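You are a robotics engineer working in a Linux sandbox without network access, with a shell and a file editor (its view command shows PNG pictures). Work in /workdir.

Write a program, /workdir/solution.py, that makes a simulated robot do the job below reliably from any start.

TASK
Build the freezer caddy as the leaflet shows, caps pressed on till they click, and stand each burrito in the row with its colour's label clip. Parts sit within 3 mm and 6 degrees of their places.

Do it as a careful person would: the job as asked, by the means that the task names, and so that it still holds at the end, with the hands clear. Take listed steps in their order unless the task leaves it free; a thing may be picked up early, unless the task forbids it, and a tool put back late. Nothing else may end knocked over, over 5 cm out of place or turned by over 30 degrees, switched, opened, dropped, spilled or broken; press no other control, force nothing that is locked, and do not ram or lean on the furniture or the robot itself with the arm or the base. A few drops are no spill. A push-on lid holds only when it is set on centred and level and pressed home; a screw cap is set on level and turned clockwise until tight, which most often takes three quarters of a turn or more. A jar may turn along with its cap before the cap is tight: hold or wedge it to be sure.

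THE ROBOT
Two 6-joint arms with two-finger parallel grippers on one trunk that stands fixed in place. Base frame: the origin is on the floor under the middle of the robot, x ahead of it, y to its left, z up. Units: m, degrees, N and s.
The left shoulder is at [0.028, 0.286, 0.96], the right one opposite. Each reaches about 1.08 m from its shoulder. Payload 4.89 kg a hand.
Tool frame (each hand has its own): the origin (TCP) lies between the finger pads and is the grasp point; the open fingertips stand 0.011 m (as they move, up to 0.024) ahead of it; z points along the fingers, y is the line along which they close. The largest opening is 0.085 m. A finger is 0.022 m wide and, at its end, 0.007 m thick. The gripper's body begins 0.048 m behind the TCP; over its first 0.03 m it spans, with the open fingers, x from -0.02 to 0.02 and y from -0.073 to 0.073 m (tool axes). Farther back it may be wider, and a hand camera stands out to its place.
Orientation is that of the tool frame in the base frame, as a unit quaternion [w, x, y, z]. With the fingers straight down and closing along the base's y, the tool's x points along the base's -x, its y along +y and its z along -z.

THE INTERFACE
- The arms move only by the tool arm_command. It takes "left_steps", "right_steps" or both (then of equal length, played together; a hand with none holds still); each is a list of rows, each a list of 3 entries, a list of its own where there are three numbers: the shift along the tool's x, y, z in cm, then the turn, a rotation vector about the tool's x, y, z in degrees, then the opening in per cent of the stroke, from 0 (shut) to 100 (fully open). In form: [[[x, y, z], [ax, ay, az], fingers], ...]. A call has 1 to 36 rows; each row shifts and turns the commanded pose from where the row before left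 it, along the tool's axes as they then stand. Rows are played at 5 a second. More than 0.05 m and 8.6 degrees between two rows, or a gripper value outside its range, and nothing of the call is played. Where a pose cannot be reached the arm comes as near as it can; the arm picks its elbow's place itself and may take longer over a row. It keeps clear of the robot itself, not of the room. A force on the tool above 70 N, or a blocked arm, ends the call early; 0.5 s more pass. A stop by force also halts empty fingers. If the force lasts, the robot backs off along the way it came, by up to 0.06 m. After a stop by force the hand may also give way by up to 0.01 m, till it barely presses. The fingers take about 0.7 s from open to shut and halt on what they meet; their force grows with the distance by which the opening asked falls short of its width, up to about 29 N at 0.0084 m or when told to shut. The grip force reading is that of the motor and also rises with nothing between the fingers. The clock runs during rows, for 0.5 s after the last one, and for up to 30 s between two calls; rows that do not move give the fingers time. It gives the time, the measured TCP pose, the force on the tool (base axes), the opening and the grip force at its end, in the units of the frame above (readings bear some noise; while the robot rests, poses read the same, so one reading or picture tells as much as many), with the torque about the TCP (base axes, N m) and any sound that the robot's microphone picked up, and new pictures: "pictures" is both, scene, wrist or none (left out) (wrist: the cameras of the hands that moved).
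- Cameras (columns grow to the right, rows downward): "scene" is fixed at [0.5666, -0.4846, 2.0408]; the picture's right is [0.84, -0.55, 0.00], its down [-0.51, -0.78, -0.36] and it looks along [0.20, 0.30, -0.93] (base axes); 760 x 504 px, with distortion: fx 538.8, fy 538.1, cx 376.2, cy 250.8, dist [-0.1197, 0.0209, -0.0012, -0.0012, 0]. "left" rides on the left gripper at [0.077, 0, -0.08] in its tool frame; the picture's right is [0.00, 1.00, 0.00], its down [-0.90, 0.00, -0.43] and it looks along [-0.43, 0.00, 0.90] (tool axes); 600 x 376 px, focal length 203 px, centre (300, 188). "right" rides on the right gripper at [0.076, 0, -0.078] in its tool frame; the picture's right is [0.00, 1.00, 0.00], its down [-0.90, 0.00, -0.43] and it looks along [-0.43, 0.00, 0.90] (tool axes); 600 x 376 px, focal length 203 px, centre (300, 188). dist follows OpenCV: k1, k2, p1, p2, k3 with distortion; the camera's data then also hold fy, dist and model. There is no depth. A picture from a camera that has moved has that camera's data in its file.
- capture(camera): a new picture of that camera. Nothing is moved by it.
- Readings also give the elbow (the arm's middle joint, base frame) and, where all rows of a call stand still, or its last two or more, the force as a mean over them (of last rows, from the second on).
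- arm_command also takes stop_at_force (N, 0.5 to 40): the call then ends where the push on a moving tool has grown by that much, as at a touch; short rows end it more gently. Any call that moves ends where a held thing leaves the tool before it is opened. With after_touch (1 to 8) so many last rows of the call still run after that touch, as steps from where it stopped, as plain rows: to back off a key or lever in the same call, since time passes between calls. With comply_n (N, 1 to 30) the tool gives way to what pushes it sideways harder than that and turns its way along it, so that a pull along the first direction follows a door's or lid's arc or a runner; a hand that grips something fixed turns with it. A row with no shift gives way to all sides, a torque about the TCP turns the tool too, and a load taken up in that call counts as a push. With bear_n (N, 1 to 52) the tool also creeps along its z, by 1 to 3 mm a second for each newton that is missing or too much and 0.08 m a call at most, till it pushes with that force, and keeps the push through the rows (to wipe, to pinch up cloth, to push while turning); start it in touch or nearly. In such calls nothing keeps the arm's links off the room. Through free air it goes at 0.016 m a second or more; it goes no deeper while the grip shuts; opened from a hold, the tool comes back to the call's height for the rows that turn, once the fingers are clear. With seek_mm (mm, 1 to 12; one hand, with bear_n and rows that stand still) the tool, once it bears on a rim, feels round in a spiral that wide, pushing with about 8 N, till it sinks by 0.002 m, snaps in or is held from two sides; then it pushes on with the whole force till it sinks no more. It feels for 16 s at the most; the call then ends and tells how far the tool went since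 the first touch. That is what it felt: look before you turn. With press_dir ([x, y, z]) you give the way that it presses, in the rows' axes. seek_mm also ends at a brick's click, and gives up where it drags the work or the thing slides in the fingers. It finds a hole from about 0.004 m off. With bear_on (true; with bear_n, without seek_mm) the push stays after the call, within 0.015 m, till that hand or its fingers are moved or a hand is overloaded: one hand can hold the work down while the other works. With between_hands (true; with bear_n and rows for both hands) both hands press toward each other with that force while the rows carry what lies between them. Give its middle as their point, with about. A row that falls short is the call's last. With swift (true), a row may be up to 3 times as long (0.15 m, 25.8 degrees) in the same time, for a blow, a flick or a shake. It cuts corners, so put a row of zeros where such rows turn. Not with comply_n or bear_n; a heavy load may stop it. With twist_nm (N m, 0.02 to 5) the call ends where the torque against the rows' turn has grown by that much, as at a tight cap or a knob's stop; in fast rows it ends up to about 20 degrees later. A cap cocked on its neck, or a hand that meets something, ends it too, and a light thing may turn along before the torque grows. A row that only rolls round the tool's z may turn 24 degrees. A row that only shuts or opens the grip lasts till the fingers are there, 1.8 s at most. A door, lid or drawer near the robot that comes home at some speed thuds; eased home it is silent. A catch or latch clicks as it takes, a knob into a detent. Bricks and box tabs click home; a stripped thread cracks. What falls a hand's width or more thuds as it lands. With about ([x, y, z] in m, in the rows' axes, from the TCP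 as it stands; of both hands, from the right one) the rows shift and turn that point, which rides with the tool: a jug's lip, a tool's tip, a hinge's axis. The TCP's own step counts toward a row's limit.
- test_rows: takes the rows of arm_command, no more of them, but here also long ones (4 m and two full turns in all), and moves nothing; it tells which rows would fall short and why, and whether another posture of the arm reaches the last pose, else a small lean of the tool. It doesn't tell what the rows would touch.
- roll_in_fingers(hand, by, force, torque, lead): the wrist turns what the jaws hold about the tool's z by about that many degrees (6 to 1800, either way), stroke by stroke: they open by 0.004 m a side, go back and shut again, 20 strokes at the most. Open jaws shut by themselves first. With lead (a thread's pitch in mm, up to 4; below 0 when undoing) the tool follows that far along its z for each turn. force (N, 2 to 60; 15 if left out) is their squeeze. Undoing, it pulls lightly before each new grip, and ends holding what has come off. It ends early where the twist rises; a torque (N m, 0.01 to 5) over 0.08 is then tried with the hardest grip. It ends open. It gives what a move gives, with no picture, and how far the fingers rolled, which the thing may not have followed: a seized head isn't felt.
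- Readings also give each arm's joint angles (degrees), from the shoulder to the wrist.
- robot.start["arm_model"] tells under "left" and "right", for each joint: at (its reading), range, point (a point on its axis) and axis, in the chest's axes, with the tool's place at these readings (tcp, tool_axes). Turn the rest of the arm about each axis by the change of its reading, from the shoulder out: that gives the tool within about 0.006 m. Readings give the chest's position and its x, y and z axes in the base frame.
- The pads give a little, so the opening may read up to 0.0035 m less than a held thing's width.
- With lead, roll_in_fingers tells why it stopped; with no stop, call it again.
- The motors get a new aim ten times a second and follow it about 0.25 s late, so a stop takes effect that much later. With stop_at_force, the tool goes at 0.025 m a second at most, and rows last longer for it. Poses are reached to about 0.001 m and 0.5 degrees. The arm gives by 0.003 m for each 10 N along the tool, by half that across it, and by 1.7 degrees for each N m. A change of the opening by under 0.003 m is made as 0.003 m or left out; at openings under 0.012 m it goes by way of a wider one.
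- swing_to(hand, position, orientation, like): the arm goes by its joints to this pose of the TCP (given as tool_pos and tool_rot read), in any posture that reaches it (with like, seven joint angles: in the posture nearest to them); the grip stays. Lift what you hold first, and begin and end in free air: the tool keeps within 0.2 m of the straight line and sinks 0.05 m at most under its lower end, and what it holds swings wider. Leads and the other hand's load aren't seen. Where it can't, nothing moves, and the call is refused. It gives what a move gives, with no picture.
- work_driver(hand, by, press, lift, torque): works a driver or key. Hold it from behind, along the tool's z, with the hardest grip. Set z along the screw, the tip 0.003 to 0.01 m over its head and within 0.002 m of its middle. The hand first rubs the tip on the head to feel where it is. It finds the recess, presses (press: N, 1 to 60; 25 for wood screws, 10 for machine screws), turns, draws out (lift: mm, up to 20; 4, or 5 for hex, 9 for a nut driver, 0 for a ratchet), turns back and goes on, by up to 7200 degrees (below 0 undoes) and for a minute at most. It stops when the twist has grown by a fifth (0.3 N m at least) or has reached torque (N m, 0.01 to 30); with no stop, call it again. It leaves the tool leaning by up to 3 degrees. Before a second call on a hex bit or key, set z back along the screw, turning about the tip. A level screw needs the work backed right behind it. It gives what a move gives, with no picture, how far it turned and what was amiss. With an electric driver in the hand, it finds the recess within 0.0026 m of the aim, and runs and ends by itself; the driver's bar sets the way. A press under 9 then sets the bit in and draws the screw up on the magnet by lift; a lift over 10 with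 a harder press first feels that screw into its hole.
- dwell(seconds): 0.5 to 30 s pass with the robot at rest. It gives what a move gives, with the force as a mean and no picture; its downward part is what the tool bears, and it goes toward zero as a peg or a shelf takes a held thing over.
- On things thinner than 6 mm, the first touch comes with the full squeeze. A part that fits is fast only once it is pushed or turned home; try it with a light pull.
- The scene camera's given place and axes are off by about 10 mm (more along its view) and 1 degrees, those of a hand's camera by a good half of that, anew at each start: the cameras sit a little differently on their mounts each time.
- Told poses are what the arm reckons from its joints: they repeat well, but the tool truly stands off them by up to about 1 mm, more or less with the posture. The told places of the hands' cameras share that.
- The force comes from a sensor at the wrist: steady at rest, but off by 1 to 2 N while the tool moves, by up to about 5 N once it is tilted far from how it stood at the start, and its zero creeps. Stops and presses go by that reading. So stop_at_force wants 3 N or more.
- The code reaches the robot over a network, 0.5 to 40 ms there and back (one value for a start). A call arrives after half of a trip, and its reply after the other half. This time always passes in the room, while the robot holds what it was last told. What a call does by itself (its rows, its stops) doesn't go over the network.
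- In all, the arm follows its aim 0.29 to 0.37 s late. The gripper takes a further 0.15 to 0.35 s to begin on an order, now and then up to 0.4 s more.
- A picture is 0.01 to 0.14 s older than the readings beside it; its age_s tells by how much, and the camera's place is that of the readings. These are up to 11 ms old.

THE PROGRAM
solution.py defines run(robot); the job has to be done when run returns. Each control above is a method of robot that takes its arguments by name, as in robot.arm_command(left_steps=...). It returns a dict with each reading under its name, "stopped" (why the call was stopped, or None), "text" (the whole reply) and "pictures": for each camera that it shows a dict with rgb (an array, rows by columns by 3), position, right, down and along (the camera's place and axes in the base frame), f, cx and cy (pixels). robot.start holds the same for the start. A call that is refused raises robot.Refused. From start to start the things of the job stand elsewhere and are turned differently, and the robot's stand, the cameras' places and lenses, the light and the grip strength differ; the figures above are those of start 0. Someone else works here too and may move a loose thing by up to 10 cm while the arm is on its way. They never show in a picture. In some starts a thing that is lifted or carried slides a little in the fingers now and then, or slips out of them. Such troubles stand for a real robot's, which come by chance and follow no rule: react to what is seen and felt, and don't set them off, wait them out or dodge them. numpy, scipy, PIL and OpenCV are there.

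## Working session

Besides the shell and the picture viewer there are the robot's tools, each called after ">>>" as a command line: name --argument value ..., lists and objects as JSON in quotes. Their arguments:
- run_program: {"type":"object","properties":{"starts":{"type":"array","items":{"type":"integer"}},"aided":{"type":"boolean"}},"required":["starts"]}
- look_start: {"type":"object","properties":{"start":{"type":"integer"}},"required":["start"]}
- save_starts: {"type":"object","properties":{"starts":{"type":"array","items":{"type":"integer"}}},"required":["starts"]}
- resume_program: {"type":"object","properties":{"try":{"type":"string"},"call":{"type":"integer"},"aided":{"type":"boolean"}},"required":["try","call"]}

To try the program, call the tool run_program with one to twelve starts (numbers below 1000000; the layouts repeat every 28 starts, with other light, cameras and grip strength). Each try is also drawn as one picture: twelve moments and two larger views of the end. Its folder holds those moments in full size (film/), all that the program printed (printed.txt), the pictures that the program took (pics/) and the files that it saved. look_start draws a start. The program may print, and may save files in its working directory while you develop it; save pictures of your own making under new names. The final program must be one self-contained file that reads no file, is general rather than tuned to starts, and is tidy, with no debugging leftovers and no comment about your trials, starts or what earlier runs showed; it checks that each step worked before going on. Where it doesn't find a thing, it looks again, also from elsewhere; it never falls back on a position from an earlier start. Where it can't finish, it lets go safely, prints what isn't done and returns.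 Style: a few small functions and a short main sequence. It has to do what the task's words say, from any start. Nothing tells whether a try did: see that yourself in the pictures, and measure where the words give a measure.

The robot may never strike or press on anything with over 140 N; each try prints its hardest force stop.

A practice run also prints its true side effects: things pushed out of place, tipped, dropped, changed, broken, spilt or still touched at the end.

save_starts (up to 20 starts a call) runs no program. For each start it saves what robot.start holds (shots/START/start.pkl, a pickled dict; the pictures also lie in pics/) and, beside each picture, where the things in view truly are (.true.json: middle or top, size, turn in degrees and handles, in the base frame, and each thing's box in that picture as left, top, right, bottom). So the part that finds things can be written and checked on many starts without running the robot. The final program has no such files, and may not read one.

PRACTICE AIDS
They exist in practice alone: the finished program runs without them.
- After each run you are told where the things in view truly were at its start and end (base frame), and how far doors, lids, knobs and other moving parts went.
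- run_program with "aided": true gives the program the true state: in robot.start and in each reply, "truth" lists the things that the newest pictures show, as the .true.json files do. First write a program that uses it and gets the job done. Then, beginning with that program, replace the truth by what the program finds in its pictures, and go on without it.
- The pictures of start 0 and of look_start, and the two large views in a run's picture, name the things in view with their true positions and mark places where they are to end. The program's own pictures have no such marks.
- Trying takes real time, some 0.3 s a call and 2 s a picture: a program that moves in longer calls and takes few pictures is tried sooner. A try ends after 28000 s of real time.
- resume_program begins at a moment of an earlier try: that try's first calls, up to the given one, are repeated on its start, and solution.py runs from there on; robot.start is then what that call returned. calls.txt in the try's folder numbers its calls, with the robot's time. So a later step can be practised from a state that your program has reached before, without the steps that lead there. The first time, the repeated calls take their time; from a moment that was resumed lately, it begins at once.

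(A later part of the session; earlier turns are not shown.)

```bash
cd /workdir && cat src/a_*.py src/b_*.py src/c_*.py
```

```text
"""Build the freezer caddy and fill it, with two arms and their hand cameras.

Lengths are in mm, angles in degrees, poses are 4 x 4 matrices in the robot's base frame.
The caddy's own frame lies on the counter under its middle: x to the right, y to the back.
"""
from collections import namedtuple
from contextlib import suppress
from functools import lru_cache
from itertools import islice, product

import cv2
import numpy as np
from numpy.linalg import inv, norm
from scipy.ndimage import gaussian_filter, maximum_filter, maximum_filter1d
from scipy.spatial.transform import Rotation


class Trouble(Exception):
    """A step did not work out."""


# ---------------------------------------------------------------- poses

def shift(x=0, y=0, z=0):
    pose = np.eye(4)
    pose[:3, 3] = x, y, z
    return pose


def turn(x=0, y=0, z=0):
    pose = np.eye(4)
    pose[:3, :3] = cv2.Rodrigues(np.radians([x, y, z]))[0]
    return pose


def nudge(amounts):
    """The pose for six numbers: a shift and a rotation vector."""
    return shift(*amounts[:3]) @ turn(*amounts[3:])


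def offset(a, b):
    """The six numbers that lead from pose a to pose b, in a's axes."""
    step = inv(a) @ b
    return np.r_[step[:3, 3], Rotation.from_matrix(step[:3, :3]).as_rotvec(degrees=True)]


def within(a, b, distance, angle):
    way = offset(a, b)
    return norm(way[:3]) <= distance and norm(way[3:]) <= angle


def turned(pose, motion):
    """The pose after a motion about its own origin, along the outer axes."""
    return shift(*pose[:3, 3]) @ motion @ shift(*-pose[:3, 3]) @ pose


def placed(pose, points):
    return points @ pose[:3, :3].T + pose[:3, 3]


STILL = np.eye(4)
DOWN = turn(y=180)  # fingers down, camera on the side of -x


def pointing(heading, tilt):
    """A tool orientation whose fingers lean by tilt toward heading."""
    return turn(z=heading) @ turn(y=-tilt) @ DOWN


class Frame:
    """A pose, given relative to whatever holds it."""

    def __init__(self, local, holder=None):
        self.local, self.holder = local, holder

    @property
    def pose(self):
        return self.holder.pose @ self.local if self.holder else self.local

    def attach(self, holder):
        self.local, self.holder = inv(holder.pose) @ self.pose if holder else self.pose, holder


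class Thing(Frame):
    def __init__(self, shape, local, holder=None):
        super().__init__(local, holder)
        self.shape = shape

    @property
    def askew(self):
        """Whether it lies otherwise than on a level surface."""
        ups = [(twin @ inv(rest))[:3, 2] for twin, rest in product(self.shape.twins, self.shape.rests)]
        return (ups @ self.pose[2, :3]).max() < 1 - 1e-9


# ---------------------------------------------------------------- shapes

def block(x, y, z):
    """The corners of a box; a side is a range, or a width about zero."""
    return np.array(list(product(*[s if np.ndim(s) else (-s / 2, s / 2) for s in (x, y, z)])), float)


def lathe(profile, x=0, y=0):
    angles = np.radians(np.arange(0, 360, 15))
    return np.array([(x + r * np.cos(a), y + r * np.sin(a), z) for r, z in profile for a in angles])


class Shape:
    """Convex pieces. Their boxes, with edges rounded off, stand in for them in tests of room and sight.

    Only the exact pieces are matched to pictures. The rests are the ways in which it can lie on the counter,
    the twins the turns that leave it as it is."""

    def __init__(self, name, colour, exact, rough=(), rounding=0, rests=(STILL,), twins=(STILL,)):
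        self.name, self.colour, self.rounding, self.rests, self.twins = name, colour, rounding, rests, twins
        self.exact, self.pieces = exact, [*exact, *rough]
        low, high = np.array([p.min(0) for p in self.pieces]), np.array([p.max(0) for p in self.pieces])
        self.middles, self.halves = (low + high) / 2, (high - low) / 2
        self.corners = np.vstack(self.pieces)
        self.radius = norm(self.corners, axis=1).max()

    def distance(self, points):
        outside = abs(points[:, None] - self.middles) - self.halves + self.rounding
        return (norm(np.maximum(outside, 0), axis=2) + np.minimum(outside.max(2), 0)).min(1) - self.rounding

    def entry(self, eye, rays):
        """After how many of its lengths each ray meets each piece."""
        rays = np.where(abs(rays) < 1e-6, 1e-6, rays)[:, None]
        middle, half = (self.middles - eye) / rays, (self.halves - self.rounding / 6) / abs(rays)
        near, far = (middle - half).max(2), (middle + half).min(2)
        return np.where((near < far) & (far > 0), near, np.inf)

    @lru_cache(None)
    def balls(self):
        """Balls that fill the shape, as rows of x, y, z and radius."""
        balls = []
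        for middle, half in zip(self.middles, self.halves):
            radius = half.min()
            axes = [np.linspace(radius - h, h - radius, int(np.ceil(2 * (h - radius) / max(radius, 6))) + 1)
                    for h in half]
            balls += [(*(middle + p), radius) for p in product(*axes)]
            balls += [(*(middle + p), self.rounding) for p in block(*2 * (half - self.rounding))]
        return np.unique(np.round(balls, 2), axis=0)


def clearance(movers, obstacles):
    """The least distance between two sets of things, up to 40 mm."""
    centres = np.vstack([placed(mover.pose, mover.shape.balls()[:, :3]) for mover in movers])
    radii = np.concatenate([mover.shape.balls()[:, 3] for mover in movers])
    least = 40
    for thing in obstacles:
        pose = thing.pose
        near = norm(centres - pose[:3, 3], axis=1) < thing.shape.radius + radii + max(least, 0)
        if near.any():
            least = min(least, (thing.shape.distance((centres[near] - pose[:3, 3]) @ pose[:3, :3]) - radii[near]).min())
    return least


# ---------------------------------------------------------------- the robot's shapes

OPEN = 85
PAD = [(10.8, -38), (10.8, -4), (9.5, -0.9), (6.5, 0.4)]  # half of a finger's outline, back from its tip
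FOREARM = Shape("forearm", "", [block(80, 80, (0, 435))], rounding=40)
WRIST_BEAM = Shape("wrist", "", [block(84, 230, 84)], rounding=38)
WRIST_JOINT = Shape("wrist", "", [block((-58, 142), 84, 84)], rounding=34)
PALM = Shape("palm", "", [block(78, 78, (-300, -74))], rounding=30)
FITTINGS = Shape("camera and plug", "", [block((35, 100), 42, (-118, -72)), block((-57, -26), 38, (-122, -74))])


def fingertip(gap):
    """How far the fingertips stand ahead of the tool point."""
    return np.sqrt(57 ** 2 - (gap / 2 - 5.7) ** 2) - 32.5


@lru_cache(None)
def fingers(gap):
    half, tip = gap / 2 + 0.3, fingertip(gap)
    pads = [np.array([(side * x, s * y, tip + z) for x, z in PAD for side in (-1, 1) for y in (half, half + 6.4)])
            for s in (-1, 1)]
    links = [block(40, max(gap + 62, 124), (-80, tip - 66))]
    for s in (-1, 1):
        links += [block(15, (s * (half + 6), s * (half + 12)), (tip - 38, tip - 6)),
                  block(34, (s * half * 0.75, s * (half + 27)), (tip - 51, tip - 39)),
                  block(39, (s * half * 0.4, s * (half + 36)), (tip - 66, tip - 51))]
    return Shape("fingers", "black", pads, links)


# ---------------------------------------------------------------- the kit

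# graze is how far the shut fingertips may seem to reach into what the part lies on
Grasp = namedtuple("Grasp", "pose width opening cost graze", defaults=[0])


def grasp(point, heading, tilt, beyond, width, opening, cost=0):
    """A grasp whose fingertips reach this far beyond a point of the part."""
    return Grasp(shift(*point) @ pointing(heading, tilt) @ shift(z=beyond - fingertip(width)), width, opening, cost)


class Part(Shape):
    """A shape to be put into the caddy.

    marks tell its top from its bottom: each is a pale point, followed by points in full colour.
    dither is how far along and across it is shifted at a rim that it meets on its way home.
    drops are the heights from which it may slide home, skews the angles by which closing fingers may turn it."""

    def __init__(self, name, colour, exact, rests, twins, grasps, dither, marks=(), rounding=0, drops=(0,), skews=()):
        super().__init__(name, colour, exact, rounding=rounding, rests=rests, twins=twins)
        self.grasps, self.marks, self.drops = grasps, np.array(marks, float), drops
        self.skews = [0, *skews, *np.negative(skews)]
        pattern = [(0, 0), (1, 0), (-1, 0), (0, 1), (0, -1), (2, 0), (-2, 0), (1, 1), (-1, -1), (0, 2), (0, -2)]
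        self.offsets = list(dict.fromkeys((x * dither[0], y * dither[1]) for x, y in pattern))


HALF_TURN = [STILL, turn(z=180)]
ANY_TURN = [turn(z=angle) for angle in range(0, 360, 15)]


def panel(name, colour, length, notches, ears=0):
    pieces = [block(length, 4, 60)] + [block(length + 2 * ears, 4, (10.5, 30))] * (ears > 0)
    spots = [x for x in (0, 6, -12, -24, 24, -51, -60) if abs(x) < length / 2 - 20]
    from_top = [grasp((x * (np.sign(tilt) or 1), 0, 30 - depth), 0, tilt, depth, 4, 21, abs(x) / 4 + 14 - depth)
                for tilt in (0, 15, -15, 25, -25, 35, -35, 45, -45) for x in spots for depth in (14, 8)]
    from_below = [grip._replace(pose=turn(y=180) @ grip.pose) for grip in from_top[::3]]
    from_ends = [grasp((side * (12 - length / 2), 0, z), 0, side * tilt, 10, 4, 21, 20)
                 for side in (1, -1) for tilt in (60, 90, 120) for z in (0, 15, -15)]
    by_edges = [grasp((x, 0, depth + abs(tilt) / 8), 0, tilt, 0, 60, opening, abs(x) / 4 + abs(tilt) / 2 + depth + 85 - opening)
                for x in (0, -20, 20, -40, 40) if abs(x) < length / 2 - 12
                for tilt in (0, 15, -15, 30, -30) for depth in (-8, -2.3) for opening in (76, 70)]
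    by_edges = [grip._replace(pose=turn(x=-90) @ grip.pose, graze=5) for grip in by_edges]
    marks = [[(x + aside, 1, z) for aside in (0, -7, 7)] for x, depth in notches for z in np.linspace(depth, np.sign(depth) * 27, 5)]
    return Part(name, colour, pieces, [shift(z=38), shift(z=2) @ turn(x=90)], HALF_TURN,
                from_top + from_below + from_ends + by_edges, (2, 1.5), marks, skews=(3, 6))


def cap():
    grasps = [grasp((0, 0, -5 + 11 * abs(np.sin(np.radians(tilt)))), 0, tilt, 0, 24, 38)
              for tilt in (0, 10, 20, 30, 40, 50, -15, -30)]
    grasps += [grasp((0, 0, 0), 0, tilt, 7, 24, 38) for tilt in (90, 130, -130, 150, 180)]
    profile = [(12, -8), (12, 6.3), (11.5, 7.5), (10.3, 8)]
    rests = [shift(z=8), shift(z=12) @ turn(x=90)]
    return Part("cap", "black", [lathe(profile)], rests, ANY_TURN, grasps, (1.5, 1.5), rounding=4)


def clip(colour):
    by_faces = [grasp((0, 0, 9), 0, tilt, 8, 10, 22) for tilt in (0, 15, 30, 45, -15, -30, 60, -60)]
    by_faces += [grasp((0, 0, 0), 0, tilt, 4, 10, 22) for tilt in (90, -90, 135, -135, 180)]
    by_ends = [grasp((0, y, z), heading, tilt * heading / 90, 0, 40, 54, 15) for heading in (90, -90)
               for y, z, tilt in ((0, 3, 0), (3, 6, 20), (2, 4, 35), (-5.5, 2, 45), (-5, 1, 55), (-2, 0, 90), (-5.5, 0, 135),
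                                  (0, -3, 180))]
    rests = [shift(z=17), shift(z=5) @ turn(x=90)]
    label = [[(x, 5, z), (x, 5, -z)] for x in range(-14, 15, 2) for z in (7, 9, 11)]
    body = np.r_[block(40, 9.6, (-13, 17)), block(38, 9, (-15.2, 0))]
    return Part(colour + " clip", colour, [body], rests, HALF_TURN, by_faces + by_ends, (0, 1.2), label, drops=(0, 4, 8))


def burrito(colour):
    roll = lathe([(r, z * end) for r, z in ((21, 40), (19.8, 47), (17, 52.5), (11, 55)) for end in (-1, 1)])
    grasps = [grasp((0, 0, z), 0, tilt * side, beyond, 42, 52, abs(z - 30) / 4 + 12 - beyond)
              for z in (35, 28, 10) for tilt in (30, 37, 45, 60, 90) for side in (1, -1) for beyond in (12, 6)]
    twins = [twin @ end for twin in ANY_TURN for end in (STILL, turn(x=180))]
    return Part(colour + " burrito", colour, [roll], [shift(z=21) @ turn(x=90)], twins, grasps, (3, 3),
                rounding=19, drops=(0, 8, 16, 24), skews=(10, 20, 30, 40))


COUNTER = 910  # its height
CORNERS = list(product((-1, 1), (1, -1)))
SLOTS = (75, 25, -25, -75)
TOP = Shape("counter", "", [block(3000, 3000, (-100, 0))])
LEAFLET = Shape("leaflet", "paper", [block(420, 2, (0, 297))])
LEAFLET_FOOT = Shape("leaflet", "paper", [block(420, (0, 170), (0, 2)), block(420, (40, 170), (0, 60))])
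RACK = Shape("rack", "wood", [block(90, 200, (0, 8))] + [block(90, (y - 9, y + 9), (8, 31)) for y in SLOTS],
             [block(116, (-75, -75), (8, 33))])
RACK_LOAD = Shape("whatever stands in a rack", "wood", [block(184, (y - 3, y + 3), (8, 68)) for y in SLOTS])
BASE = Shape("base", "grey", [block(199.6, 143.6, (0, 12))]
             + [block((76.2 * x, 91.8 * x), (48.3 * y, 63.7 * y), (12, 72)) for x, y in CORNERS]
             + [lathe([(4, 72), (4, 77), (3.5, 79), (2, 80.5)], 86 * x, 58 * y) for x, y in CORNERS])
SIDE_PANEL = panel("side panel", "blue", 161, [(-28, 13), (28, 13)])
END_PANEL = panel("end panel", "blue", 105, [(0, 13)])
SHORT_DIVIDER = panel("short divider", "white", 107, [(0, 3)], ears=10.5)
LONG_DIVIDER = panel("long divider", "white", 163, [(-28, -3), (28, -3)], ears=10.5)
PANELS = SIDE_PANEL, END_PANEL, SHORT_DIVIDER, LONG_DIVIDER
CAP = cap()
RED_CLIP, GREEN_CLIP = clip("red"), clip("green")
RED_BURRITO, GREEN_BURRITO = burrito("red"), burrito("green")

# The leaflet's steps: what goes where in the caddy's frame.
STEPS = ([(SIDE_PANEL, shift(0, y, 42)) for y in (56, -56)]
         + [(END_PANEL, shift(x, 0, 42) @ turn(z=90)) for x in (84, -84)]
         + [(SHORT_DIVIDER, shift(x, 0, 42) @ turn(z=90)) for x in (-28, 28)]
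         + [(LONG_DIVIDER, shift(0, 0, 42))]
         + [(CAP, shift(86 * x, 58 * y, 80.5)) for x, y in CORNERS]
         + [(RED_CLIP, shift(0, -56, 73)), (GREEN_CLIP, shift(0, 56, 73))]
         + [(RED_BURRITO, shift(x, -28, 67)) for x in (56, 0, -56)]
         + [(GREEN_BURRITO, shift(x, 28, 67)) for x in (-56, 0, 56)])

# Large things are looked for first, since a part of one could pass for a small one.
SEARCH_ORDER = ([RACK] * 2 + [SIDE_PANEL] * 2 + [END_PANEL] * 2 + [LONG_DIVIDER] + [SHORT_DIVIDER] * 2
                + [RED_BURRITO] * 3 + [GREEN_BURRITO] * 3 + [RED_CLIP, GREEN_CLIP] + [CAP] * 4)


# ---------------------------------------------------------------- arms

UPPER, FORE, WRIST, SIDE, HAND = 425, 392, 100, 134, 242  # link lengths


def camera_pose(picture):
    pose = shift(*np.multiply(picture["position"], 1000))
    axes = np.column_stack([picture[key] for key in ("right", "down", "along")])
    pose[:3, :3] = Rotation.from_matrix(axes).as_matrix()
    return pose


class Arm:
    """One arm: its readings, its kinematics and its moves.

    A posture is (heading, shoulder, elbow, hand pitch, hand lean, hand spin)."""

    def __init__(self, robot, name):
        self.robot, self.name, self.side = robot, name, 1 if name == "left" else -1
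        self.foot = shift(60, 420 * self.side, 960)
        self.home = shift(450, 380 * self.side, 1200) @ DOWN
        self.opening, self.grasp, self.cast, self.heard = OPEN, None, None, ""
        self.read(robot.start)
        self.told_mount = inv(self.pose) @ camera_pose(robot.start["pictures"][name])
        self.mount = Frame(self.told_mount)

    def read(self, reply):
        w, x, y, z = reply[self.name + "_tool_rot"]
        self.pose = shift(*np.multiply(reply[self.name + "_tool_pos"], 1000))
        self.pose[:3, :3] = Rotation.from_quat([x, y, z, w]).as_matrix()
        self.gap = reply[self.name + "_finger_gap"] * 1000
        self.force = np.array(reply[self.name + "_wrist_force"])
        self.stopped, self.heard = reply["stopped"], self.heard + str(reply.get("heard", ""))

    def posture(self, pose):
        wrist = placed(inv(self.foot) @ pose, np.array([0, 0, -HAND]))
        out = np.sqrt(max(wrist[0] ** 2 + wrist[1] ** 2 - SIDE ** 2, 1))
        heading = np.degrees(np.arctan2(wrist[1], wrist[0]) + self.side * np.arctan2(SIDE, out))
        hand = turn(z=-heading) @ pose @ DOWN
        pitch, lean = np.arctan2(hand[0, 2], hand[2, 2]), -np.arcsin(np.clip(hand[1, 2], -1, 1))
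        spin = np.arctan2(hand[1, 0], hand[1, 1])
        out, up = out - WRIST * np.cos(pitch), wrist[2] + WRIST * np.sin(pitch)
        elbow = np.arccos(np.clip((out ** 2 + up ** 2 - UPPER ** 2 - FORE ** 2) / (2 * UPPER * FORE), -1, 1))
        shoulder = np.arctan2(out, up) - np.arctan2(FORE * np.sin(elbow), UPPER + FORE * np.cos(elbow))
        return np.r_[heading, np.degrees([shoulder, elbow, pitch, lean, spin])]

    def links(self, posture):
        """The poses of forearm, wrist and tool."""
        heading, shoulder, elbow, pitch, lean, spin = posture
        forearm = self.foot @ turn(z=heading) @ turn(y=shoulder) @ shift(z=UPPER) @ turn(y=elbow)
        wrist = forearm @ shift(0, -self.side * SIDE, FORE) @ turn(y=pitch - shoulder - elbow)
        return forearm, wrist, wrist @ shift(WRIST) @ turn(x=lean) @ turn(z=spin) @ DOWN @ shift(z=HAND)

    def body(self, posture, gap):
        """The arm's parts, the fingers first."""
        forearm, wrist, tool = self.links(posture)
        return [Thing(fingers(round(gap)), tool), Thing(FITTINGS, tool), Thing(PALM, tool), Thing(WRIST_JOINT, wrist),
                Thing(WRIST_BEAM, wrist @ shift(y=self.side * SIDE / 2)), Thing(FOREARM, forearm)]

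    def reaches(self, pose):
        _, _, elbow, _, lean, spin = self.posture(pose)
        return 13 < elbow < 150 and abs(lean) < 70 and abs(spin) < 168

    def strain(self, pose):
        """How awkward a pose is for the arm."""
        _, _, elbow, _, _, spin = self.posture(pose)
        tilt, roll = np.degrees(np.arccos(np.clip(-pose[2, 2], -1, 1))), abs(np.degrees(np.arcsin(pose[2, 1])))
        return tilt / 6 + tilt ** 2 / 200 + roll + max(28 - elbow, 0) + abs(spin) / 20 + max(abs(spin) - 130, 0) / 2

    def looking(self, target, orientation, distance):
        """The tool pose that shows a target from this distance, or from as near as the arm reaches."""
        sight = orientation[:3, :3] @ [-0.14, 0, 0.99]
        camera = shift(*target - distance * sight - orientation[:3, 3]) @ orientation
        return self.drawn_in(camera @ shift(*-self.told_mount[:3, 3]))

    def drawn_in(self, pose):
        """The pose, brought toward the shoulder as far as is needed to reach it."""
        toward_shoulder = (self.foot - pose)[:2, 3] / 100
        return next(filter(self.reaches, (shift(*toward_shoulder * back) @ pose for back in range(40))), pose)

    def raised(self, posture, height):
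        """The posture with the shoulder turned back until the tool is this high."""
        while self.links(posture)[2][2, 3] < height and posture[1] > -30:
            posture = posture - [0, 1, 0, 0, 0, 0]
        return posture

    def arc(self, postures):
        """Tool poses, a row apart, along a path that is straight in the joints."""
        poses = []
        for a, b in zip(postures, postures[1:]):
            change = abs(b - a)
            count = int(max(change[:3].sum() / 3.5, norm(change[3:]) / 6.5 + change[0] / 8)) + 1
            shares = [0.3, *range(1, count), count - 0.3, count] if change.any() else []
            poses += [self.links(a + (b - a) * share / count)[2] for share in shares]
        return poses

    def skim(self, track, goal, free):
        """Yields the route along a track on the counter that stays as low as is free, if there is one."""
        start, end = self.posture(self.pose), self.posture(goal)
        run = np.r_[0, np.cumsum(norm(np.diff(track, axis=0), axis=1) + 0.01)]
        floor, poses, heights = min(self.pose[2, 3], goal[2, 3]), [], []
        for share in np.linspace(0, 1, int(max(run[-1] / 22, norm(end - start) / 8)) + 2):
            pose = self.links(start + (end - start) * share)[2]
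            pose[:3, 3] = *(np.interp(share * run[-1], run, line) for line in np.transpose(track)), 0
            heights.append(next((z for z in floor + np.arange(0, 250, 12) if free(self.drawn_in(shift(z=z) @ pose))), np.inf))
            poses.append(pose)
        heights[0], heights[-1] = self.pose[2, 3], goal[2, 3]
        heights = maximum_filter1d(heights, 3)
        if np.isfinite(heights).all():
            poses = [self.drawn_in(shift(z=z) @ pose) for z, pose in zip(heights, poses)]
            if all(map(self.reaches, poses)):
                yield poses + [goal]

    def play(self, rows, **options):
        self.heard = ""
        for first in range(0, len(rows), 36):
            try:
                self.read(self.robot.arm_command(**{self.name + "_steps": rows[first:first + 36]}, **options))
            except self.robot.Refused as refusal:
                raise Trouble(f"a move was refused: {refusal}")
            if self.stopped and "left the tool" in self.stopped:
                raise Trouble(f"something slipped out of the {self.name} hand")
            if self.stopped:
                return

    def follow(self, poses, step=45, rest=1, **options):
        """Move through these poses in straight lines."""
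        rows, here, fingers = [], self.pose, self.opening / OPEN * 100
        for goal in poses:
            way = offset(here, goal)
            count = int(max(norm(way[:3]) / step, norm(way[3:]) / 8.3)) + 1
            for i in range(count):
                stride = turn(*way[3:] * i / count)[:3, :3].T @ way[:3] / count
                rows.append([list(stride / 10), list(way[3:] / count), fingers])
            here = goal
        self.play(rows + [[[0, 0, 0], [0, 0, 0], fingers]] * rest, **options)

    def move(self, poses, step=45, **options):
        """Follow poses through free air."""
        self.follow(poses, step, **options)
        if self.stopped or not within(self.pose, poses[-1], 5, 3):
            raise Trouble(f"the {self.name} arm did not arrive: {self.stopped or 'it fell short'}")

    def settle(self, pose):
        """Move to a pose nearby, as exactly as the arm can."""
        for _ in range(3):
            if not within(self.pose, pose, 0.6, 0.35):
                self.follow([pose], step=20)

    def grip(self, opening):
        if opening != self.opening:
            self.opening = opening
            self.play([[[0, 0, 0], [0, 0, 0], opening / OPEN * 100]])

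    def still_holds(self):
        self.play([[[0, 0, 0], [0, 0, 0], 0]] * 5)
        return self.gap > self.grasp.width - 3
```

```bash
cd /workdir && cat src/d_*.py src/e_*.py
```

```text
# ---------------------------------------------------------------- seeing

CELL, GRID, GRID_CORNER = 3, (440, 190), shift(-660, -225)  # the cells in which the counter is searched


def every(*tests):
    return np.clip(np.min(tests, axis=0), 0, 1)


def surround(image):
    return np.maximum(cv2.medianBlur(np.clip(image * 100, 0, 255).astype("u1"), 121) / np.float32(100), 0.85)


def band(light, r, b):
    return every((-b - 0.06) / 0.07, (0.14 - abs(r)) / 0.06, (light - 0.55) / 0.2)


LIKENESS = {
    "grey": lambda light, r, b: every((b - r) / 0.14, (0.42 - b + r) / 0.1, (1 - light) / 0.15),
    "black": lambda light, r, b: every((0.75 - light) / 0.3, (0.25 - abs(b)) / 0.1, (0.25 - abs(r)) / 0.1),
    "blue": lambda light, r, b: every((b - r - 0.2) / 0.2, b / 0.1),
    "white": lambda light, r, b: every((light + b - r - surround(light + b - r)) / 0.3, (0.35 - abs(b - r)) / 0.1, (b + 0.15) / 0.1),
    "paper": lambda light, r, b: every((light - 0.3) / 0.3),
    "pale": lambda light, r, b: every((light - 0.35) / 0.2, (0.35 - abs(b - r)) / 0.1, (b + 0.2) / 0.1, (r + 0.15) / 0.1),
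    "wood": lambda light, r, b: every((-b - 0.08) / 0.12, r / 0.1, (0.55 - r) / 0.1),
    "red": lambda light, r, b: every((r - 0.1) / 0.15, (b + r / 4 + 0.15) / 0.1) + band(light, r, b),
    "green": lambda light, r, b: every((-r - 0.08) / 0.12, (-b - 0.03) / 0.1) + band(light, r, b),
}
ALIKE, IN_SHADE = {"black": "grey"}, {"white": "pale"}
CONTRAST = {
    "grey": lambda light, r, b: -2 * light,
    "black": lambda light, r, b: -light,
    "blue": lambda light, r, b: 2 * (b - r),
    "white": lambda light, r, b: 2 * (light + np.minimum(b - r, 0.75 - 2 * (b - r))),
    "paper": lambda light, r, b: -8 * r,
    "wood": lambda light, r, b: 2 * (r - b),
    "red": lambda light, r, b: 2 * np.minimum(r, 0.5),
    "green": lambda light, r, b: 2 * np.minimum(-r, 0.4),
}


def sample(image, pixels):
    pixels = pixels.astype("f4")
    return cv2.remap(image, pixels[..., 0], pixels[..., 1], cv2.INTER_LINEAR, borderMode=cv2.BORDER_REPLICATE)


class View(Frame):
    """A picture from a hand camera; its pose is that of the tool."""

    def __init__(self, arm, picture, robot_parts):
        super().__init__(arm.pose)
        self.mount = arm.mount
        self.focal, self.centre = picture["f"], np.array([picture["cx"], picture["cy"]]) - 0.5
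        self.robot_parts = robot_parts + [Thing(fingers(round(arm.gap)), STILL, self)]
        rgb = picture["rgb"].astype("f4")
        self.size = np.array(rgb.shape[1::-1])
        if arm.cast is None:
            arm.cast = np.median(rgb[60:200, 150:450], axis=(0, 1))
        light = rgb @ np.float32([0.299, 0.587, 0.114])
        self.light = light / np.percentile(light[:200], 70)
        red, green, blue = cv2.split(cv2.GaussianBlur(rgb, (0, 0), 0.7) / arm.cast)
        level = (red + green + blue) / 3 + 0.03
        self.redness, self.blueness = (red - green) / level, (blue - green) / level
        self.sharpness = level / cv2.GaussianBlur(level, (0, 0), 2.5)

    @lru_cache(40)
    def likeness(self, colour):
        """From 0 to 1 for each pixel; the counter's own colour is the neutral one."""
        return np.minimum(LIKENESS[colour](self.light, self.redness, self.blueness), 1)

    @lru_cache(40)
    def channel(self, colour):
        """A picture in which things of this colour stand out brightly."""
        return CONTRAST[colour](self.light, self.redness * self.sharpness, self.blueness * self.sharpness)

    @property
    def camera(self):
        return self.pose @ self.mount.local

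    def project(self, pose, points):
        seen = placed(inv(self.camera) @ pose, points)
        return seen[..., :2] / np.maximum(seen[..., 2:], 5) * self.focal + self.centre

    def cover(self, things):
        """The pixels that these things cover."""
        mask = np.zeros(self.light.shape, "u1")
        for thing in things:
            for piece in thing.shape.pieces:
                if placed(inv(self.camera) @ thing.pose, piece)[:, 2].min() > 0:
                    cv2.fillConvexPoly(mask, cv2.convexHull(self.project(thing.pose, piece).round().astype("i4")), 1)
        return mask

    def depths(self, thing, pixels):
        """How far along the view each piece of a thing lies at these pixels."""
        camera = inv(thing.pose) @ self.camera
        rays = np.c_[(pixels - self.centre) / self.focal, np.ones(len(pixels))]
        return thing.shape.entry(camera[:3, 3], rays @ camera[:3, :3].T)

    def outline(self, thing, others):
        """Points of a thing that show on its outline, and the outline's normals in the picture."""
        points, normals, owners = [np.zeros((0, 3))], [np.zeros((0, 2))], [np.zeros(0, int)]
        to_camera = inv(self.camera) @ thing.pose
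        for index, piece in enumerate(thing.shape.exact):
            if placed(to_camera, piece)[:, 2].min() < 15:
                continue
            pixels = self.project(thing.pose, piece)
            hull = cv2.convexHull(pixels.astype("f4"), returnPoints=False)[:, 0]
            hull = np.r_[hull, hull[0]]
            sides = np.diff(pixels[hull], axis=0)
            run = np.r_[0, np.cumsum(norm(sides, axis=1))]
            place = np.interp(np.arange(1, run[-1], max(2.5, run[-1] / 160)), run, np.arange(len(run)))
            side, share = place.astype(int), place[:, None] % 1
            points.append(piece[hull[side]] * (1 - share) + piece[hull[side + 1]] * share)
            normals.append(sides[side, ::-1] * [1, -1] / np.diff(run)[side, None])
            owners.append(np.full(len(side), index))
        points, normals, owners = np.vstack(points), np.vstack(normals), np.concatenate(owners)
        pixels, depth = self.project(thing.pose, points), placed(to_camera, points)[:, 2]
        own = self.depths(thing, pixels + 2 * normals)
        own[np.arange(len(own)), owners] = np.inf
        shown = np.isinf(own.min(1)) & (abs(pixels - self.size / 2) < self.size / 2 - 6).all(1)
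        for other in others + self.robot_parts:
            if other is not thing and shown.any():
                behind = np.inf if other.shape.colour == thing.shape.colour else depth[shown] - 1
                inner, outer = (self.depths(other, (pixels + out * normals)[shown]).min(1) for out in (-2, 2.5))
                shown[shown] = (inner >= depth[shown] - 1) & (outer >= behind)
        return points[shown], normals[shown]

    def edges(self, thing, others, reach):
        """Outline points and normals, where the picture shows their edge, and whether it does."""
        points, normals = self.outline(thing, others)
        pixels = self.project(thing.pose, points)
        if not len(points):
            return points, normals, pixels, np.zeros(0, bool)
        grain = np.clip(0.8 * self.focal / placed(inv(self.camera) @ thing.pose, points)[:, 2:], 1, 2.5)
        normals, along = normals * grain, np.arange(-reach - 1, reach + 1.1, 0.25)
        lines = pixels[:, None] + along[:, None] * normals[:, None]
        colour = thing.shape.colour
        image = self.channel(colour)
        profile = sum(sample(image, lines + (aside * normals[:, ::-1] * [1, -1])[:, None]) for aside in (-1, 0, 1)) / 3
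        fall = profile[:, :-6] - profile[:, 6:]
        if colour == "white":
            fall = np.maximum(fall, -fall / 2)
        best = fall[:, 1:-1].argmax(1) + 1
        before, peak, after = (fall[np.arange(len(best)), best + i] for i in (-1, 0, 1))
        place = along[best + 3] + np.clip((after - before) / np.maximum(2 * peak - before - after, 1e-6) / 8, -.2, .2)
        seen = pixels + place[:, None] * normals
        like = sample(self.likeness(IN_SHADE.get(colour, colour)), (seen - 1.5 * normals)[None])[0]
        return points, normals / grain ** 2, seen, (peak > 0.12) & (peak >= np.maximum(before, after)) & (like > 0.25)


def trust(normals, seen):
    """The weights of edge points. Those on one line err together, so a long edge counts little more than a short one."""
    normals = normals / norm(normals, axis=1, keepdims=True)
    in_line = (normals @ normals.T > 0.95) & (abs(normals @ seen.T - (normals * seen).sum(1)[:, None]) < 3)
    return 1 / (0.25 + 0.12 * in_line.sum(1))


def fit(sights, others, loose, reaches=(5, 3, 2, 1.5)):
    """Adjust the loose frames until the things' outlines lie on the pictures' edges.

    loose maps each frame to how far its six numbers may be off.
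    Returns for each frame the share of the outline that matches, of it and of what it carries."""
    start = [frame.local for frame in loose]
    spread = np.concatenate(list(loose.values()))
    steps = np.diag(spread)[spread > 0]
    state = np.zeros(len(steps))

    def misses(state):
        for frame, local, amounts in zip(loose, start, (state @ steps).reshape(-1, 6)):
            frame.local = turned(local, nudge(amounts))
        return np.concatenate([((view.project(thing.pose, points) - seen) * normals).sum(1)
                               for view, thing, points, normals, seen, _ in edges])

    sights = list(sights)
    for reach in reaches:
        edges = [(view, thing, *view.edges(thing, others, reach)) for view, thing in sights]
        found = np.concatenate([edge[-1] for edge in edges])
        weights = np.concatenate([trust(normals, view.project(thing.pose, points)) for view, thing, points, normals, *_ in edges])
        miss = misses(state)
        slopes = np.column_stack([misses(state + 0.01 * axis) - miss for axis in np.eye(len(state))]) / 0.01
        change = np.zeros(len(state))
        for _ in range(8):
            weighted = slopes.T * weights * found / (1 + ((miss + slopes @ change) * 3 / reach) ** 2)
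            change = -np.linalg.solve(weighted @ slopes + np.eye(len(state)), weighted @ miss + state)
        state += change
        miss = misses(state)
    good = weights * found * (abs(miss) < 1.2)
    owners = np.array([thing if thing in loose else thing.holder for _, thing, points, *_ in edges for _ in points])
    return {frame: good[owners == frame].sum() / max(weights[owners == frame].sum(), 12) for frame in loose}


def occupancy(views, colour, known, corner, levels):
    """How well the views agree that each cell of a grid has this colour, where no known thing explains it."""
    votes = np.zeros((levels, *GRID[::-1], 2), "f4")
    for view in views:
        like = view.likeness(colour)
        same = [thing for thing in known if thing.shape.colour in (colour, "paper", ALIKE.get(colour))] + view.robot_parts
        weight = np.maximum(like, 1 - view.cover(known)) * (1 - cv2.dilate(view.cover(same), np.ones((7, 7))))
        ballot = cv2.merge([like * weight, weight])
        lens = np.array([[view.focal, 0, view.centre[0]], [0, view.focal, view.centre[1]], [0, 0, 1]])
        to_picture = lens @ (inv(view.camera) @ corner)[:3] * [CELL, CELL, CELL, 1]
        for level, layer in enumerate(votes):
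            plane = np.c_[to_picture[:, :2], to_picture[:, 2:] @ [level, 1]]
            layer += cv2.warpPerspective(ballot, plane, GRID, flags=cv2.INTER_LINEAR | cv2.WARP_INVERSE_MAP)
    return (votes[..., 0] / (votes[..., 1] + 0.2)) ** 2


def probes(shape, rest, lowest=-np.inf, highest=np.inf):
    """Points in and beside a shape, with weights that count for and against it."""
    corners = placed(rest, shape.corners)
    low, high = np.maximum(corners.min(0) - 10, [-999, -999, lowest]), np.minimum(corners.max(0) + 10, [999, 999, highest])
    points = np.random.default_rng(0).uniform(low, high, (9000, 3))
    distance = shape.distance(placed(inv(rest), points))
    inside, around = points[distance < 0][:200], points[(distance > 4) & (distance < 10)][:200]
    return np.r_[inside, around], np.r_[np.full(len(inside), 1 / len(inside)), np.full(len(around), -0.6 / len(around))]


def guesses(views, shape, known, site):
    """For each way in which a shape can rest, where on the counter it fits the colours best."""
    corner = site @ GRID_CORNER
    volume = occupancy(views, shape.colour, known, corner, 23)
    for rest in shape.rests:
        points, weights = probes(shape, rest, 0, 66)
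        inside = points[weights > 0]
        layer = volume[(inside[:12, 2] / CELL).astype(int)].mean(0)
        blur = inside[:, :2].std(0).min() / CELL + 0.3
        promise = cv2.GaussianBlur(layer, (0, 0), blur) - cv2.GaussianBlur(layer, (0, 0), 3 * blur)
        rows, columns = np.unravel_index(np.argsort(-promise, axis=None)[:1200], promise.shape)
        found = []
        for yaw in np.arange(-90, 90, 250 / shape.radius):
            x, y, z = (placed(turn(z=yaw), points) / CELL).round().astype(int).T
            cells = (z * GRID[1] + y + rows[:, None]) * GRID[0] + x + columns[:, None]
            scores = volume.take(cells, mode="clip") @ weights
            found.append((scores.max(), columns[scores.argmax()], rows[scores.argmax()], yaw))
        _, column, row, yaw = max(found)
        yield corner @ shift(column * CELL, row * CELL) @ turn(z=yaw) @ rest


def tumbles(views, shape, known, site):
    """Poses of any kind in which a shape fits the colours well, found by trial from where its colour gathers."""
    corner, random = site @ GRID_CORNER, np.random.default_rng(len(views))
    volume = np.pad(occupancy(views, shape.colour, known, corner, 55), 1).T
    points, weights = probes(shape, STILL)
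    promise = gaussian_filter(volume, min(shape.radius / 12, 4))
    peaks = np.argwhere((promise == maximum_filter(promise, 13)) & (promise > promise.max() / 4))
    peaks = sorted(peaks, key=lambda cell: -promise[tuple(cell)])[:4]
    found = []
    for cell in peaks * 5:
        best = np.r_[(cell - 1) * CELL, 0, 0, 0]
        for size in [1.5] + list(np.geomspace(0.6, 0.03, 11)):
            tries = best + random.normal(size=(400 if size > 1 else 100, 6)) * size * np.repeat([shape.radius / 5 + 3, 1], 3)
            turns = Rotation.from_rotvec(tries[:, 3:]).as_matrix()
            cells = ((turns @ points.T + tries[:, :3, None]) / CELL + 1.5).astype(int)
            scores = volume[tuple(np.clip(cells[:, i], 0, volume.shape[i] - 1) for i in range(3))] @ weights
            best = tries[scores.argmax()]
        found.append((scores.max(), corner @ shift(*best[:3]) @ turn(*np.degrees(best[3:]))))
    return [pose for _, pose in sorted(found, key=lambda pair: -pair[0])[:12]]


# ---------------------------------------------------------------- planning

# pose is the part's, turned to suit the grasp; the empty hand comes from or goes to away, the full one to above
Hold = namedtuple("Hold", "cost arm grasp pose tool away above")


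def total_cost(holds):
    return sum(hold.cost for hold in holds)


def headroom(shape, pose, obstacles, margin):
    """How far a part has to rise from this pose to be clear of everything."""
    return next((lift for lift in range(10, 150, 5)
                 if clearance([Thing(shape, shift(z=lift) @ pose)], obstacles) >= margin), 150)


def room(arm, tool, gap, obstacles):
    """The arm's clearance in a pose; its larger parts are known less exactly than the fingers."""
    hand, *links = arm.body(arm.posture(tool), gap)
    return min(clearance([hand], obstacles), clearance(links, obstacles) - 5)


def stances(shape, pose, arm, grasp, lift, drops=(0,), skews=(0,), steep=True):
    """The ways in which an arm reaches a part with one grasp, the easiest first."""
    found = []
    for level in (pose @ twin @ grasp.pose for twin in shape.twins):
        if level[2, 2] > -0.1 or steep and (level[2, 2] > -0.45 or abs(level[2, 1]) > max(0.2, shape.rounding / 36)):
            continue
        for drop, skew in product(drops, skews):
            tool = shift(z=drop) @ turned(level @ shift(z=15), turn(z=skew)) @ shift(z=-15)
            above = shift(z=lift - drop) @ tool
            away = next(filter(arm.reaches, (tool @ shift(z=-back) for back in (80, 60, 40))), None)
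            if away is not None and arm.reaches(above) and arm.reaches(tool):
                found.append(Hold(grasp.cost + arm.strain(tool) + drop + 2 * abs(skew), arm,
                                  grasp._replace(opening=min(grasp.opening + abs(skew), OPEN)),
                                  tool @ inv(grasp.pose), tool, away, above))
    return sorted(found, key=lambda hold: hold.cost)


def roomy(holds, obstacles):
    """The best of these holds among those that touch nothing on the way in and out."""
    best = None
    for hold in holds:
        if best and hold.cost >= best.cost:
            break
        poses = [(hold.tool @ nudge(offset(hold.tool, hold.away) * i / 3), hold.grasp.opening) for i in range(4)]
        poses += [(shift(z=lift) @ hold.tool, hold.grasp.width)
                  for lift in np.linspace(hold.grasp.graze, (hold.above - hold.tool)[2, 3], 3)]
        least = 40
        for tool, gap in poses:
            least = min(least, room(hold.arm, tool, gap, obstacles)) if least > 1 else least
        cost = hold.cost + 3 * max(5 - least, 0)
        if least > 1 and (not best or cost < best.cost):
            best = hold._replace(cost=cost)
    return best


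def pickups(part, arms, obstacles, skews=(0,)):
    """For each arm and grasp, the holds in which it reaches a part. A part in hand has just the one."""
    arm = part.holder
    if arm:
        return [(arm.grasp, [Hold(0, arm, arm.grasp, part.pose, arm.pose, arm.pose, arm.pose)])]
    lift = headroom(part.shape, part.pose, obstacles, 5)
    skews, steep = ((0,), False) if part.askew else (skews, True)
    return [(grasp, stances(part.shape, part.pose, arm, grasp, lift, skews=skews, steep=steep))
            for arm, grasp in product(arms, part.shape.grasps)]


def direct(shape, takes, goal, obstacles, drops=(0,)):
    """The best two holds with one grasp: one of the takes, and one for leaving the part at goal."""
    hover = headroom(shape, goal, obstacles, 15)
    choices = [(holds, stances(shape, goal, holds[0].arm, grasp, hover, drops)) for grasp, holds in takes if holds]
    best, least = None, np.inf
    for takes, leaves in sorted(filter(all, choices), key=lambda pair: pair[0][0].cost + pair[1][0].cost):
        if takes[0].cost + leaves[0].cost >= least:
            break
        take = roomy(takes, obstacles)
        leave = take and roomy(leaves, obstacles)
        if leave and take.cost + leave.cost < least:
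            best, least = (take, leave), take.cost + leave.cost
    return best


def meeting(shape, grasps, places, obstacles):
    """The easiest holds in which two hands share a part in the air, with these grasps, at one of these places."""
    across = sum(arm.side * placed(grasp.pose, np.array([0, 0, -200])) for arm, grasp in grasps.items())
    along = sum(grasp.pose[:3, 2] for grasp in grasps.values()) + 0.01
    facing = turn(*Rotation.align_vectors([[0, 1, 0], [0, 0, -1]], [across, along])[0].as_rotvec(degrees=True))
    pairs = []
    for place, pitch, yaw in product(places, (0, -25, 25, -50), (0, 20, -20)):
        pose = shift(*place) @ turn(z=yaw) @ turn(y=pitch) @ facing
        holds = [Hold(arm.strain(pose @ grasp.pose) + place[2] / 4, arm, grasp, pose, pose @ grasp.pose,
                      pose @ grasp.pose @ shift(z=-70), pose @ grasp.pose) for arm, grasp in grasps.items()]
        if all(hold.arm.reaches(tool) for hold in holds for tool in (hold.tool, hold.away)):
            pairs.append(holds)
    for holds in sorted(pairs, key=total_cost)[:40]:
        first, second = (hold.arm.body(hold.arm.posture(hold.tool), hold.grasp.opening) for hold in holds)
        if (clearance(first + second + [Thing(shape, holds[0].pose)], obstacles) > 20
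                and min(clearance(first[1:], second), clearance(second[1:], first)) > 15):
            return holds


def relay(shape, takes, goal, arms, places, obstacles):
    """Holds for taking a part, giving it and receiving it in a grasp that suits its goal."""
    hover = headroom(shape, goal, obstacles, 15)
    takes = filter(None, (roomy(holds, obstacles) for _, holds in takes))
    leaves = filter(None, (roomy(stances(shape, goal, arm, grasp, hover, shape.drops), obstacles)
                           for arm, grasp in product(arms, shape.grasps)))
    pairs = [pair for pair in product(takes, leaves) if pair[0].arm is not pair[1].arm]
    hand = lambda grasp, twin: [Thing(piece, twin @ grasp.pose) for piece in (fingers(grasp.opening), FITTINGS, PALM)]
    apart = ((take, leave, twin) for take, leave in sorted(pairs, key=total_cost)
             for twin in shape.twins if clearance(hand(take.grasp, STILL), hand(leave.grasp, twin)) > 8)
    for take, leave, twin in islice(apart, 40):
        holds = meeting(shape, {take.arm: take.grasp, leave.arm: leave.grasp._replace(pose=twin @ leave.grasp.pose)},
                        places, obstacles)
        if holds:
            return take, holds[0], holds[1]._replace(grasp=leave.grasp)
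```

```bash
cd /workdir && cat src/f_*.py src/g_*.py
```

```text
# ---------------------------------------------------------------- the bench

class Bench:
    """The two arms and what is known of the things on the counter."""

    def __init__(self, robot):
        self.robot, self.arms = robot, [Arm(robot, "left"), Arm(robot, "right")]
        self.things = [Thing(TOP, shift(z=COUNTER))]
        self.site = shift(800, 0, COUNTER) @ turn(z=-90)  # the middle of the work, with y toward the wall
        self.base = None

    def other(self, arm):
        return self.arms[arm is self.arms[0]]

    def held_by(self, holder):
        return [thing for thing in self.things if thing.holder is holder]

    def loose(self, shape):
        return [thing for thing in self.held_by(None) if thing.shape is shape]

    def loads(self):
        return [thing for thing in self.things if thing.holder in self.arms]

    def built(self):
        """The rigid parts that are in the caddy."""
        return [part for part in self.held_by(self.base) if part.shape.rounding < 10]

    def filled(self, goal):
        return any(part.holder and norm((part.local - goal)[:3, 3]) < 20 for part in self.held_by(self.base))

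    def free_slots(self):
        """Where a panel could stand in a rack."""
        slots = [rack.pose @ shift(0, y, 38) for rack in self.loose(RACK) for y in SLOTS]
        return [slot for slot in slots if all(norm((thing.pose - slot)[:3, 3]) > 20 for thing in self.things)]

    def without(self, *things):
        return [thing for thing in self.things if thing not in things]

    def margin(self, arm, tool, more=()):
        """The clearance of an arm, and of what it holds, from all else."""
        other, load = self.other(arm), self.held_by(arm)
        movers = arm.body(arm.posture(tool), arm.gap) + [Thing(part.shape, tool @ part.local) for part in load]
        return clearance(movers, [*self.without(*load), *other.body(other.posture(other.pose), other.gap), *more])

    def travel(self, arm, goal):
        """Go by the first route whose clearance grows well from that at its two ends."""
        if within(arm.pose, goal, 2, 1):
            return
        ends = [(pose[:3, 3], self.margin(arm, pose)) for pose in (arm.pose, goal)]
        for care in (0.6, 0.4, 0.2):
            def free(pose):
                wanted = [min(margin, care * margin) - 1 + care * norm(pose[:3, 3] - end) / 2.4 for end, margin in ends]
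                return self.margin(arm, pose) >= min(40 * care, *wanted)
            for poses in self.routes(arm, goal, free):
                if all(map(free, poses)):
                    return arm.move(poses)
        raise Trouble(f"no free way for the {arm.name} arm")

    def routes(self, arm, goal, free):
        """Routes to try. A load is kept low over the counter, and out from over the caddy, where that can be done."""
        if self.held_by(arm):
            for track in self.tracks(arm.pose[:2, 3], goal[:2, 3]):
                yield from arm.skim(track, goal, free)
        start, end = arm.posture(arm.pose), arm.posture(goal)
        yield arm.arc([start, end])
        for height, middle in (1070, []), (1150, []), (1250, []), (1250, [arm.posture(arm.home)]):
            yield arm.arc([start, arm.raised(start, height), *middle, arm.raised(end, height), end])

    def tracks(self, start, end):
        """Ways over the counter, straight or by the caddy's corners; those that cross it least come first."""
        def cost(track):
            points = np.vstack([np.linspace(a, b, int(norm(b - a) / 5) + 1) for a, b in zip(track, track[1:])])
            return len(points) + 3 * (abs(placed(inv(self.base.pose), np.c_[points, points[:, 0] * 0])[:, :2]) < [90, 62]).all(1).sum()
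        corners = [placed(self.base.pose, np.array([125 * x, 90 * y, 0]))[:2] for x, y in CORNERS]
        detours = [[], *zip(corners), *product(corners, corners)]
        return sorted(([start, *detour, end] for detour in detours), key=cost)[:2] + [[start, end]]

    def stand_by(self, arm):
        """Move an arm out of the way; with a load it stays over the counter."""
        waiting = arm.looking(placed(self.site, np.array([-arm.side * 420, -100, 0])), DOWN, 350)
        self.travel(arm, waiting if self.held_by(arm) else arm.home)

    def look(self, arm):
        other = self.other(arm)
        return View(arm, self.robot.capture(camera=arm.name)["pictures"][arm.name],
                    other.body(other.posture(other.pose), other.gap))

    def tour(self, arm, stops, centre=(0, 0, 0)):
        """Pictures of places (outward, back and up from a centre in the site's frame) from a side, a tilt and a distance."""
        self.stand_by(self.other(arm))
        views = []
        for x, y, z, side, tilt, distance in stops:
            pose = arm.looking(placed(self.site, np.add([-arm.side * x, y, z], centre)),
                               self.site @ pointing(90 - arm.side * side, tilt), distance)
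            if arm.reaches(pose) and self.margin(arm, pose) > 25:
                self.travel(arm, pose)
                views.append(self.look(arm))
        return views


# ---------------------------------------------------------------- finding things

FIRST_LOOKS = [(100, 0, 0, 0, 25, 430), (200, 0, 0, 30, 15, 450), (0, -80, 0, 15, 10, 450)]
AROUND_BASE = [(0, 0, 30, 0, 10, 270), (0, 0, 30, 80, 15, 280), (0, 0, 30, -60, 20, 280), (0, 0, 30, 45, 55, 280)]
OVER_COUNTER = [(200, -60, 0, 0, 5, 380), (420, 20, 0, 0, 15, 400), (260, 110, 0, 0, 25, 360)]
CLOSE_UP = [(0, 0, 0, 0, 15, 210), (0, 0, 0, 80, 35, 210), (0, 0, 0, -50, 35, 210)]
MATCH = 0.35  # the share of its outline that a thing must show


def refit(views, thing, others, reaches=(6, 4, 3, 2)):
    """Fit a thing that lies about or is held; returns how well it matches."""
    play = [4, 0.5, 4, 1, 4, 0.5] if thing.holder else [4, 4, 3, 3, 3, 3] if thing.askew else [5, 5, 0, 0, 0, 4]
    others = others + [Thing(RACK_LOAD, STILL, thing)] * (thing.shape is RACK)
    return fit(product(views, [thing]), others, {thing: play}, reaches)[thing]


def calibrate(base, arm, views):
    """Fit the bare base together with the place of the arm's camera."""
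    loose = {base: [10, 10, 2, 0, 0, 4], arm.mount: [6, 6, 10, 1, 1, 1]}
    fit(product(views, [base]), [], loose, (14, 14, 12, 8, 5, 3))
    sights = [(view, thing) for view in views for thing in (base, view.robot_parts[-1])]
    return fit(sights, [], loose, (5, 3, 2, 1.5, 1.5))[base]


def find_base(bench):
    """Find the base and the leaflet, and calibrate the cameras on the way. Returns the pictures."""
    views = {arm: [] for arm in bench.arms}
    for stop in FIRST_LOOKS:
        for arm in bench.arms:
            views[arm] += bench.tour(arm, [stop])
        seen = sum(views.values(), [])
        base = Thing(BASE, next(guesses(seen, BASE, [], bench.site)))
        if refit(seen, base, [], (12, 8, 5)) > 0.1:
            break
    bench.base, bench.site = base, base.pose
    leaflet = Thing(LEAFLET, bench.site @ shift(0, 171) @ turn(x=-30))
    bench.things += [base, leaflet, Thing(LEAFLET_FOOT, turn(x=30), leaflet)]
    for arm in reversed(bench.arms):
        views[arm] += bench.tour(arm, AROUND_BASE)
        match = calibrate(base, arm, views[arm])
        print("cal", arm.name, round(match, 2), offset(arm.told_mount, arm.mount.local).round(1), offset(bench.site, bench.base.pose).round(1))  #DBG
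        if match < MATCH:
            raise Trouble("the caddy's base was not found")
    return [view for arm in bench.arms for view in views[arm][:-1]]


def right_way_up(views, part):
    """The pose of a part, turned so that its marks are where the pictures show it paler."""
    def paleness(view, pose):
        marks = part.shape.marks * [1, np.sign((inv(pose) @ view.camera)[1, 3]), 1]
        pale, *beside = sample(view.channel(part.shape.colour), view.project(pose, marks)).T
        return np.clip(np.min(beside, axis=0) - pale, 0, 0.5).mean()
    return max((part.pose, part.pose @ turn(y=180)), key=lambda pose: sum(paleness(view, pose) for view in views))


def candidates(bench, views, shape):
    """Poses worth trying for a shape: by its colour, and in or on the racks."""
    poses = list(guesses(views, shape, bench.things, bench.site))
    if shape is RACK:
        return [poses[0] @ shift(y=y) for y in range(-24, 41, 8)]
    if shape in PANELS:
        return poses + bench.free_slots()
    return poses + [shift(z=8) @ pose for pose in poses if clearance([Thing(shape, pose)], bench.loose(RACK)) < 6]


def search(bench, views, shape, anyhow):
    """Look for one more thing of this shape. After trouble it may lie anyhow, or have fallen into its place."""
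    things = [Thing(shape, pose) for pose in candidates(bench, views, shape)]
    matches = {thing: refit(views, thing, bench.things) for thing in things}
    if anyhow and shape is not RACK:
        for thing in (Thing(shape, pose) for pose in tumbles(views, shape, bench.things, bench.site)):
            matches[thing] = refit(views, thing, bench.things, (12, 8, 6, 4, 3, 2)) - 0.1
        for part in (Thing(shape, goal, bench.base) for kind, goal in STEPS if kind is shape and not bench.filled(goal)):
            matches[part] = fit(product(views, [part]), bench.things, {part: [1, 1, 0.5, 1, 1, 1]})[part]
    solid = [thing for thing in bench.things if thing.shape is not RACK]
    best = max(matches, key=lambda thing: matches[thing] - (not thing.holder and clearance([thing], solid) < -6))
    if matches[best] > MATCH and (best.holder or clearance([best], solid) >= -6):
        if shape is not RACK and len(shape.marks) and (anyhow or best.pose[2, 2] < 0.5) and not best.holder:
            best.local = right_way_up(views, best)
        bench.things.append(best)
    print("  found" if best in bench.things else "  NOT found", "again" * anyhow, shape.name, np.sort(list(matches.values()))[::-1][:4], "askew" * int(best.askew), describe(bench, best))  #DBG


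def update(bench, views, anyhow=False):
    """Check what is known against the pictures and search them for what is missing; returns what is newly found."""
    for thing in bench.held_by(None):
        if thing.shape in SEARCH_ORDER and refit(views, thing, bench.things) < MATCH + 0.1:
            print("  lost", thing.shape.name, describe(bench, thing))  #DBG
            bench.things.remove(thing)
    known = len(bench.things)
    for shape in dict.fromkeys(SEARCH_ORDER):
        for _ in range(SEARCH_ORDER.count(shape) - sum(thing.shape is shape for thing in bench.things)):
            search(bench, views, shape, anyhow)
    return bench.things[known:]


def reconsider(bench, views, thing, match, starts, play):
    """Fit a thing afresh from each start. It is moved, and that is told, only if it then matches clearly better."""
    sights = list(product(views, [thing] + bench.built() * (thing is bench.base)))
    results = [(match + 0.08, thing.local)]
    for thing.local in starts:
        results.append((fit(sights, bench.things, {thing: play}, (12, 8, 5, 3, 2, 1.5))[thing], thing.local))
    best, thing.local = max(results, key=lambda result: result[0])
    return best > match + 0.08


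def relocate(bench, views):
    """Find the caddy again, in case it has been moved."""
    base = bench.base
    match = fit(product(views, [base, *bench.built()]), bench.things, {base: [1.5, 1.5, 0.7, 0, 0, 0.7]})[base]
    guess = next(guesses(views, BASE, bench.without(base, *bench.held_by(base)), bench.site))
    reconsider(bench, views, base, match, [base.local, guess], [6, 6, 0, 0, 0, 3])
    print("  caddy", round(match, 2), offset(base.local, guess).round(1), offset(bench.site, base.pose).round(1))  #DBG


def look_round(bench, stops, side=0, centre=(0, 0, 0)):
    """Pictures from both hands, taken from a little to the side if asked."""
    stops = [(x, y, z, heading + side, tilt, distance) for x, y, z, heading, tilt, distance in stops]
    return [view for arm in bench.arms for view in bench.tour(arm, stops, centre)]
```

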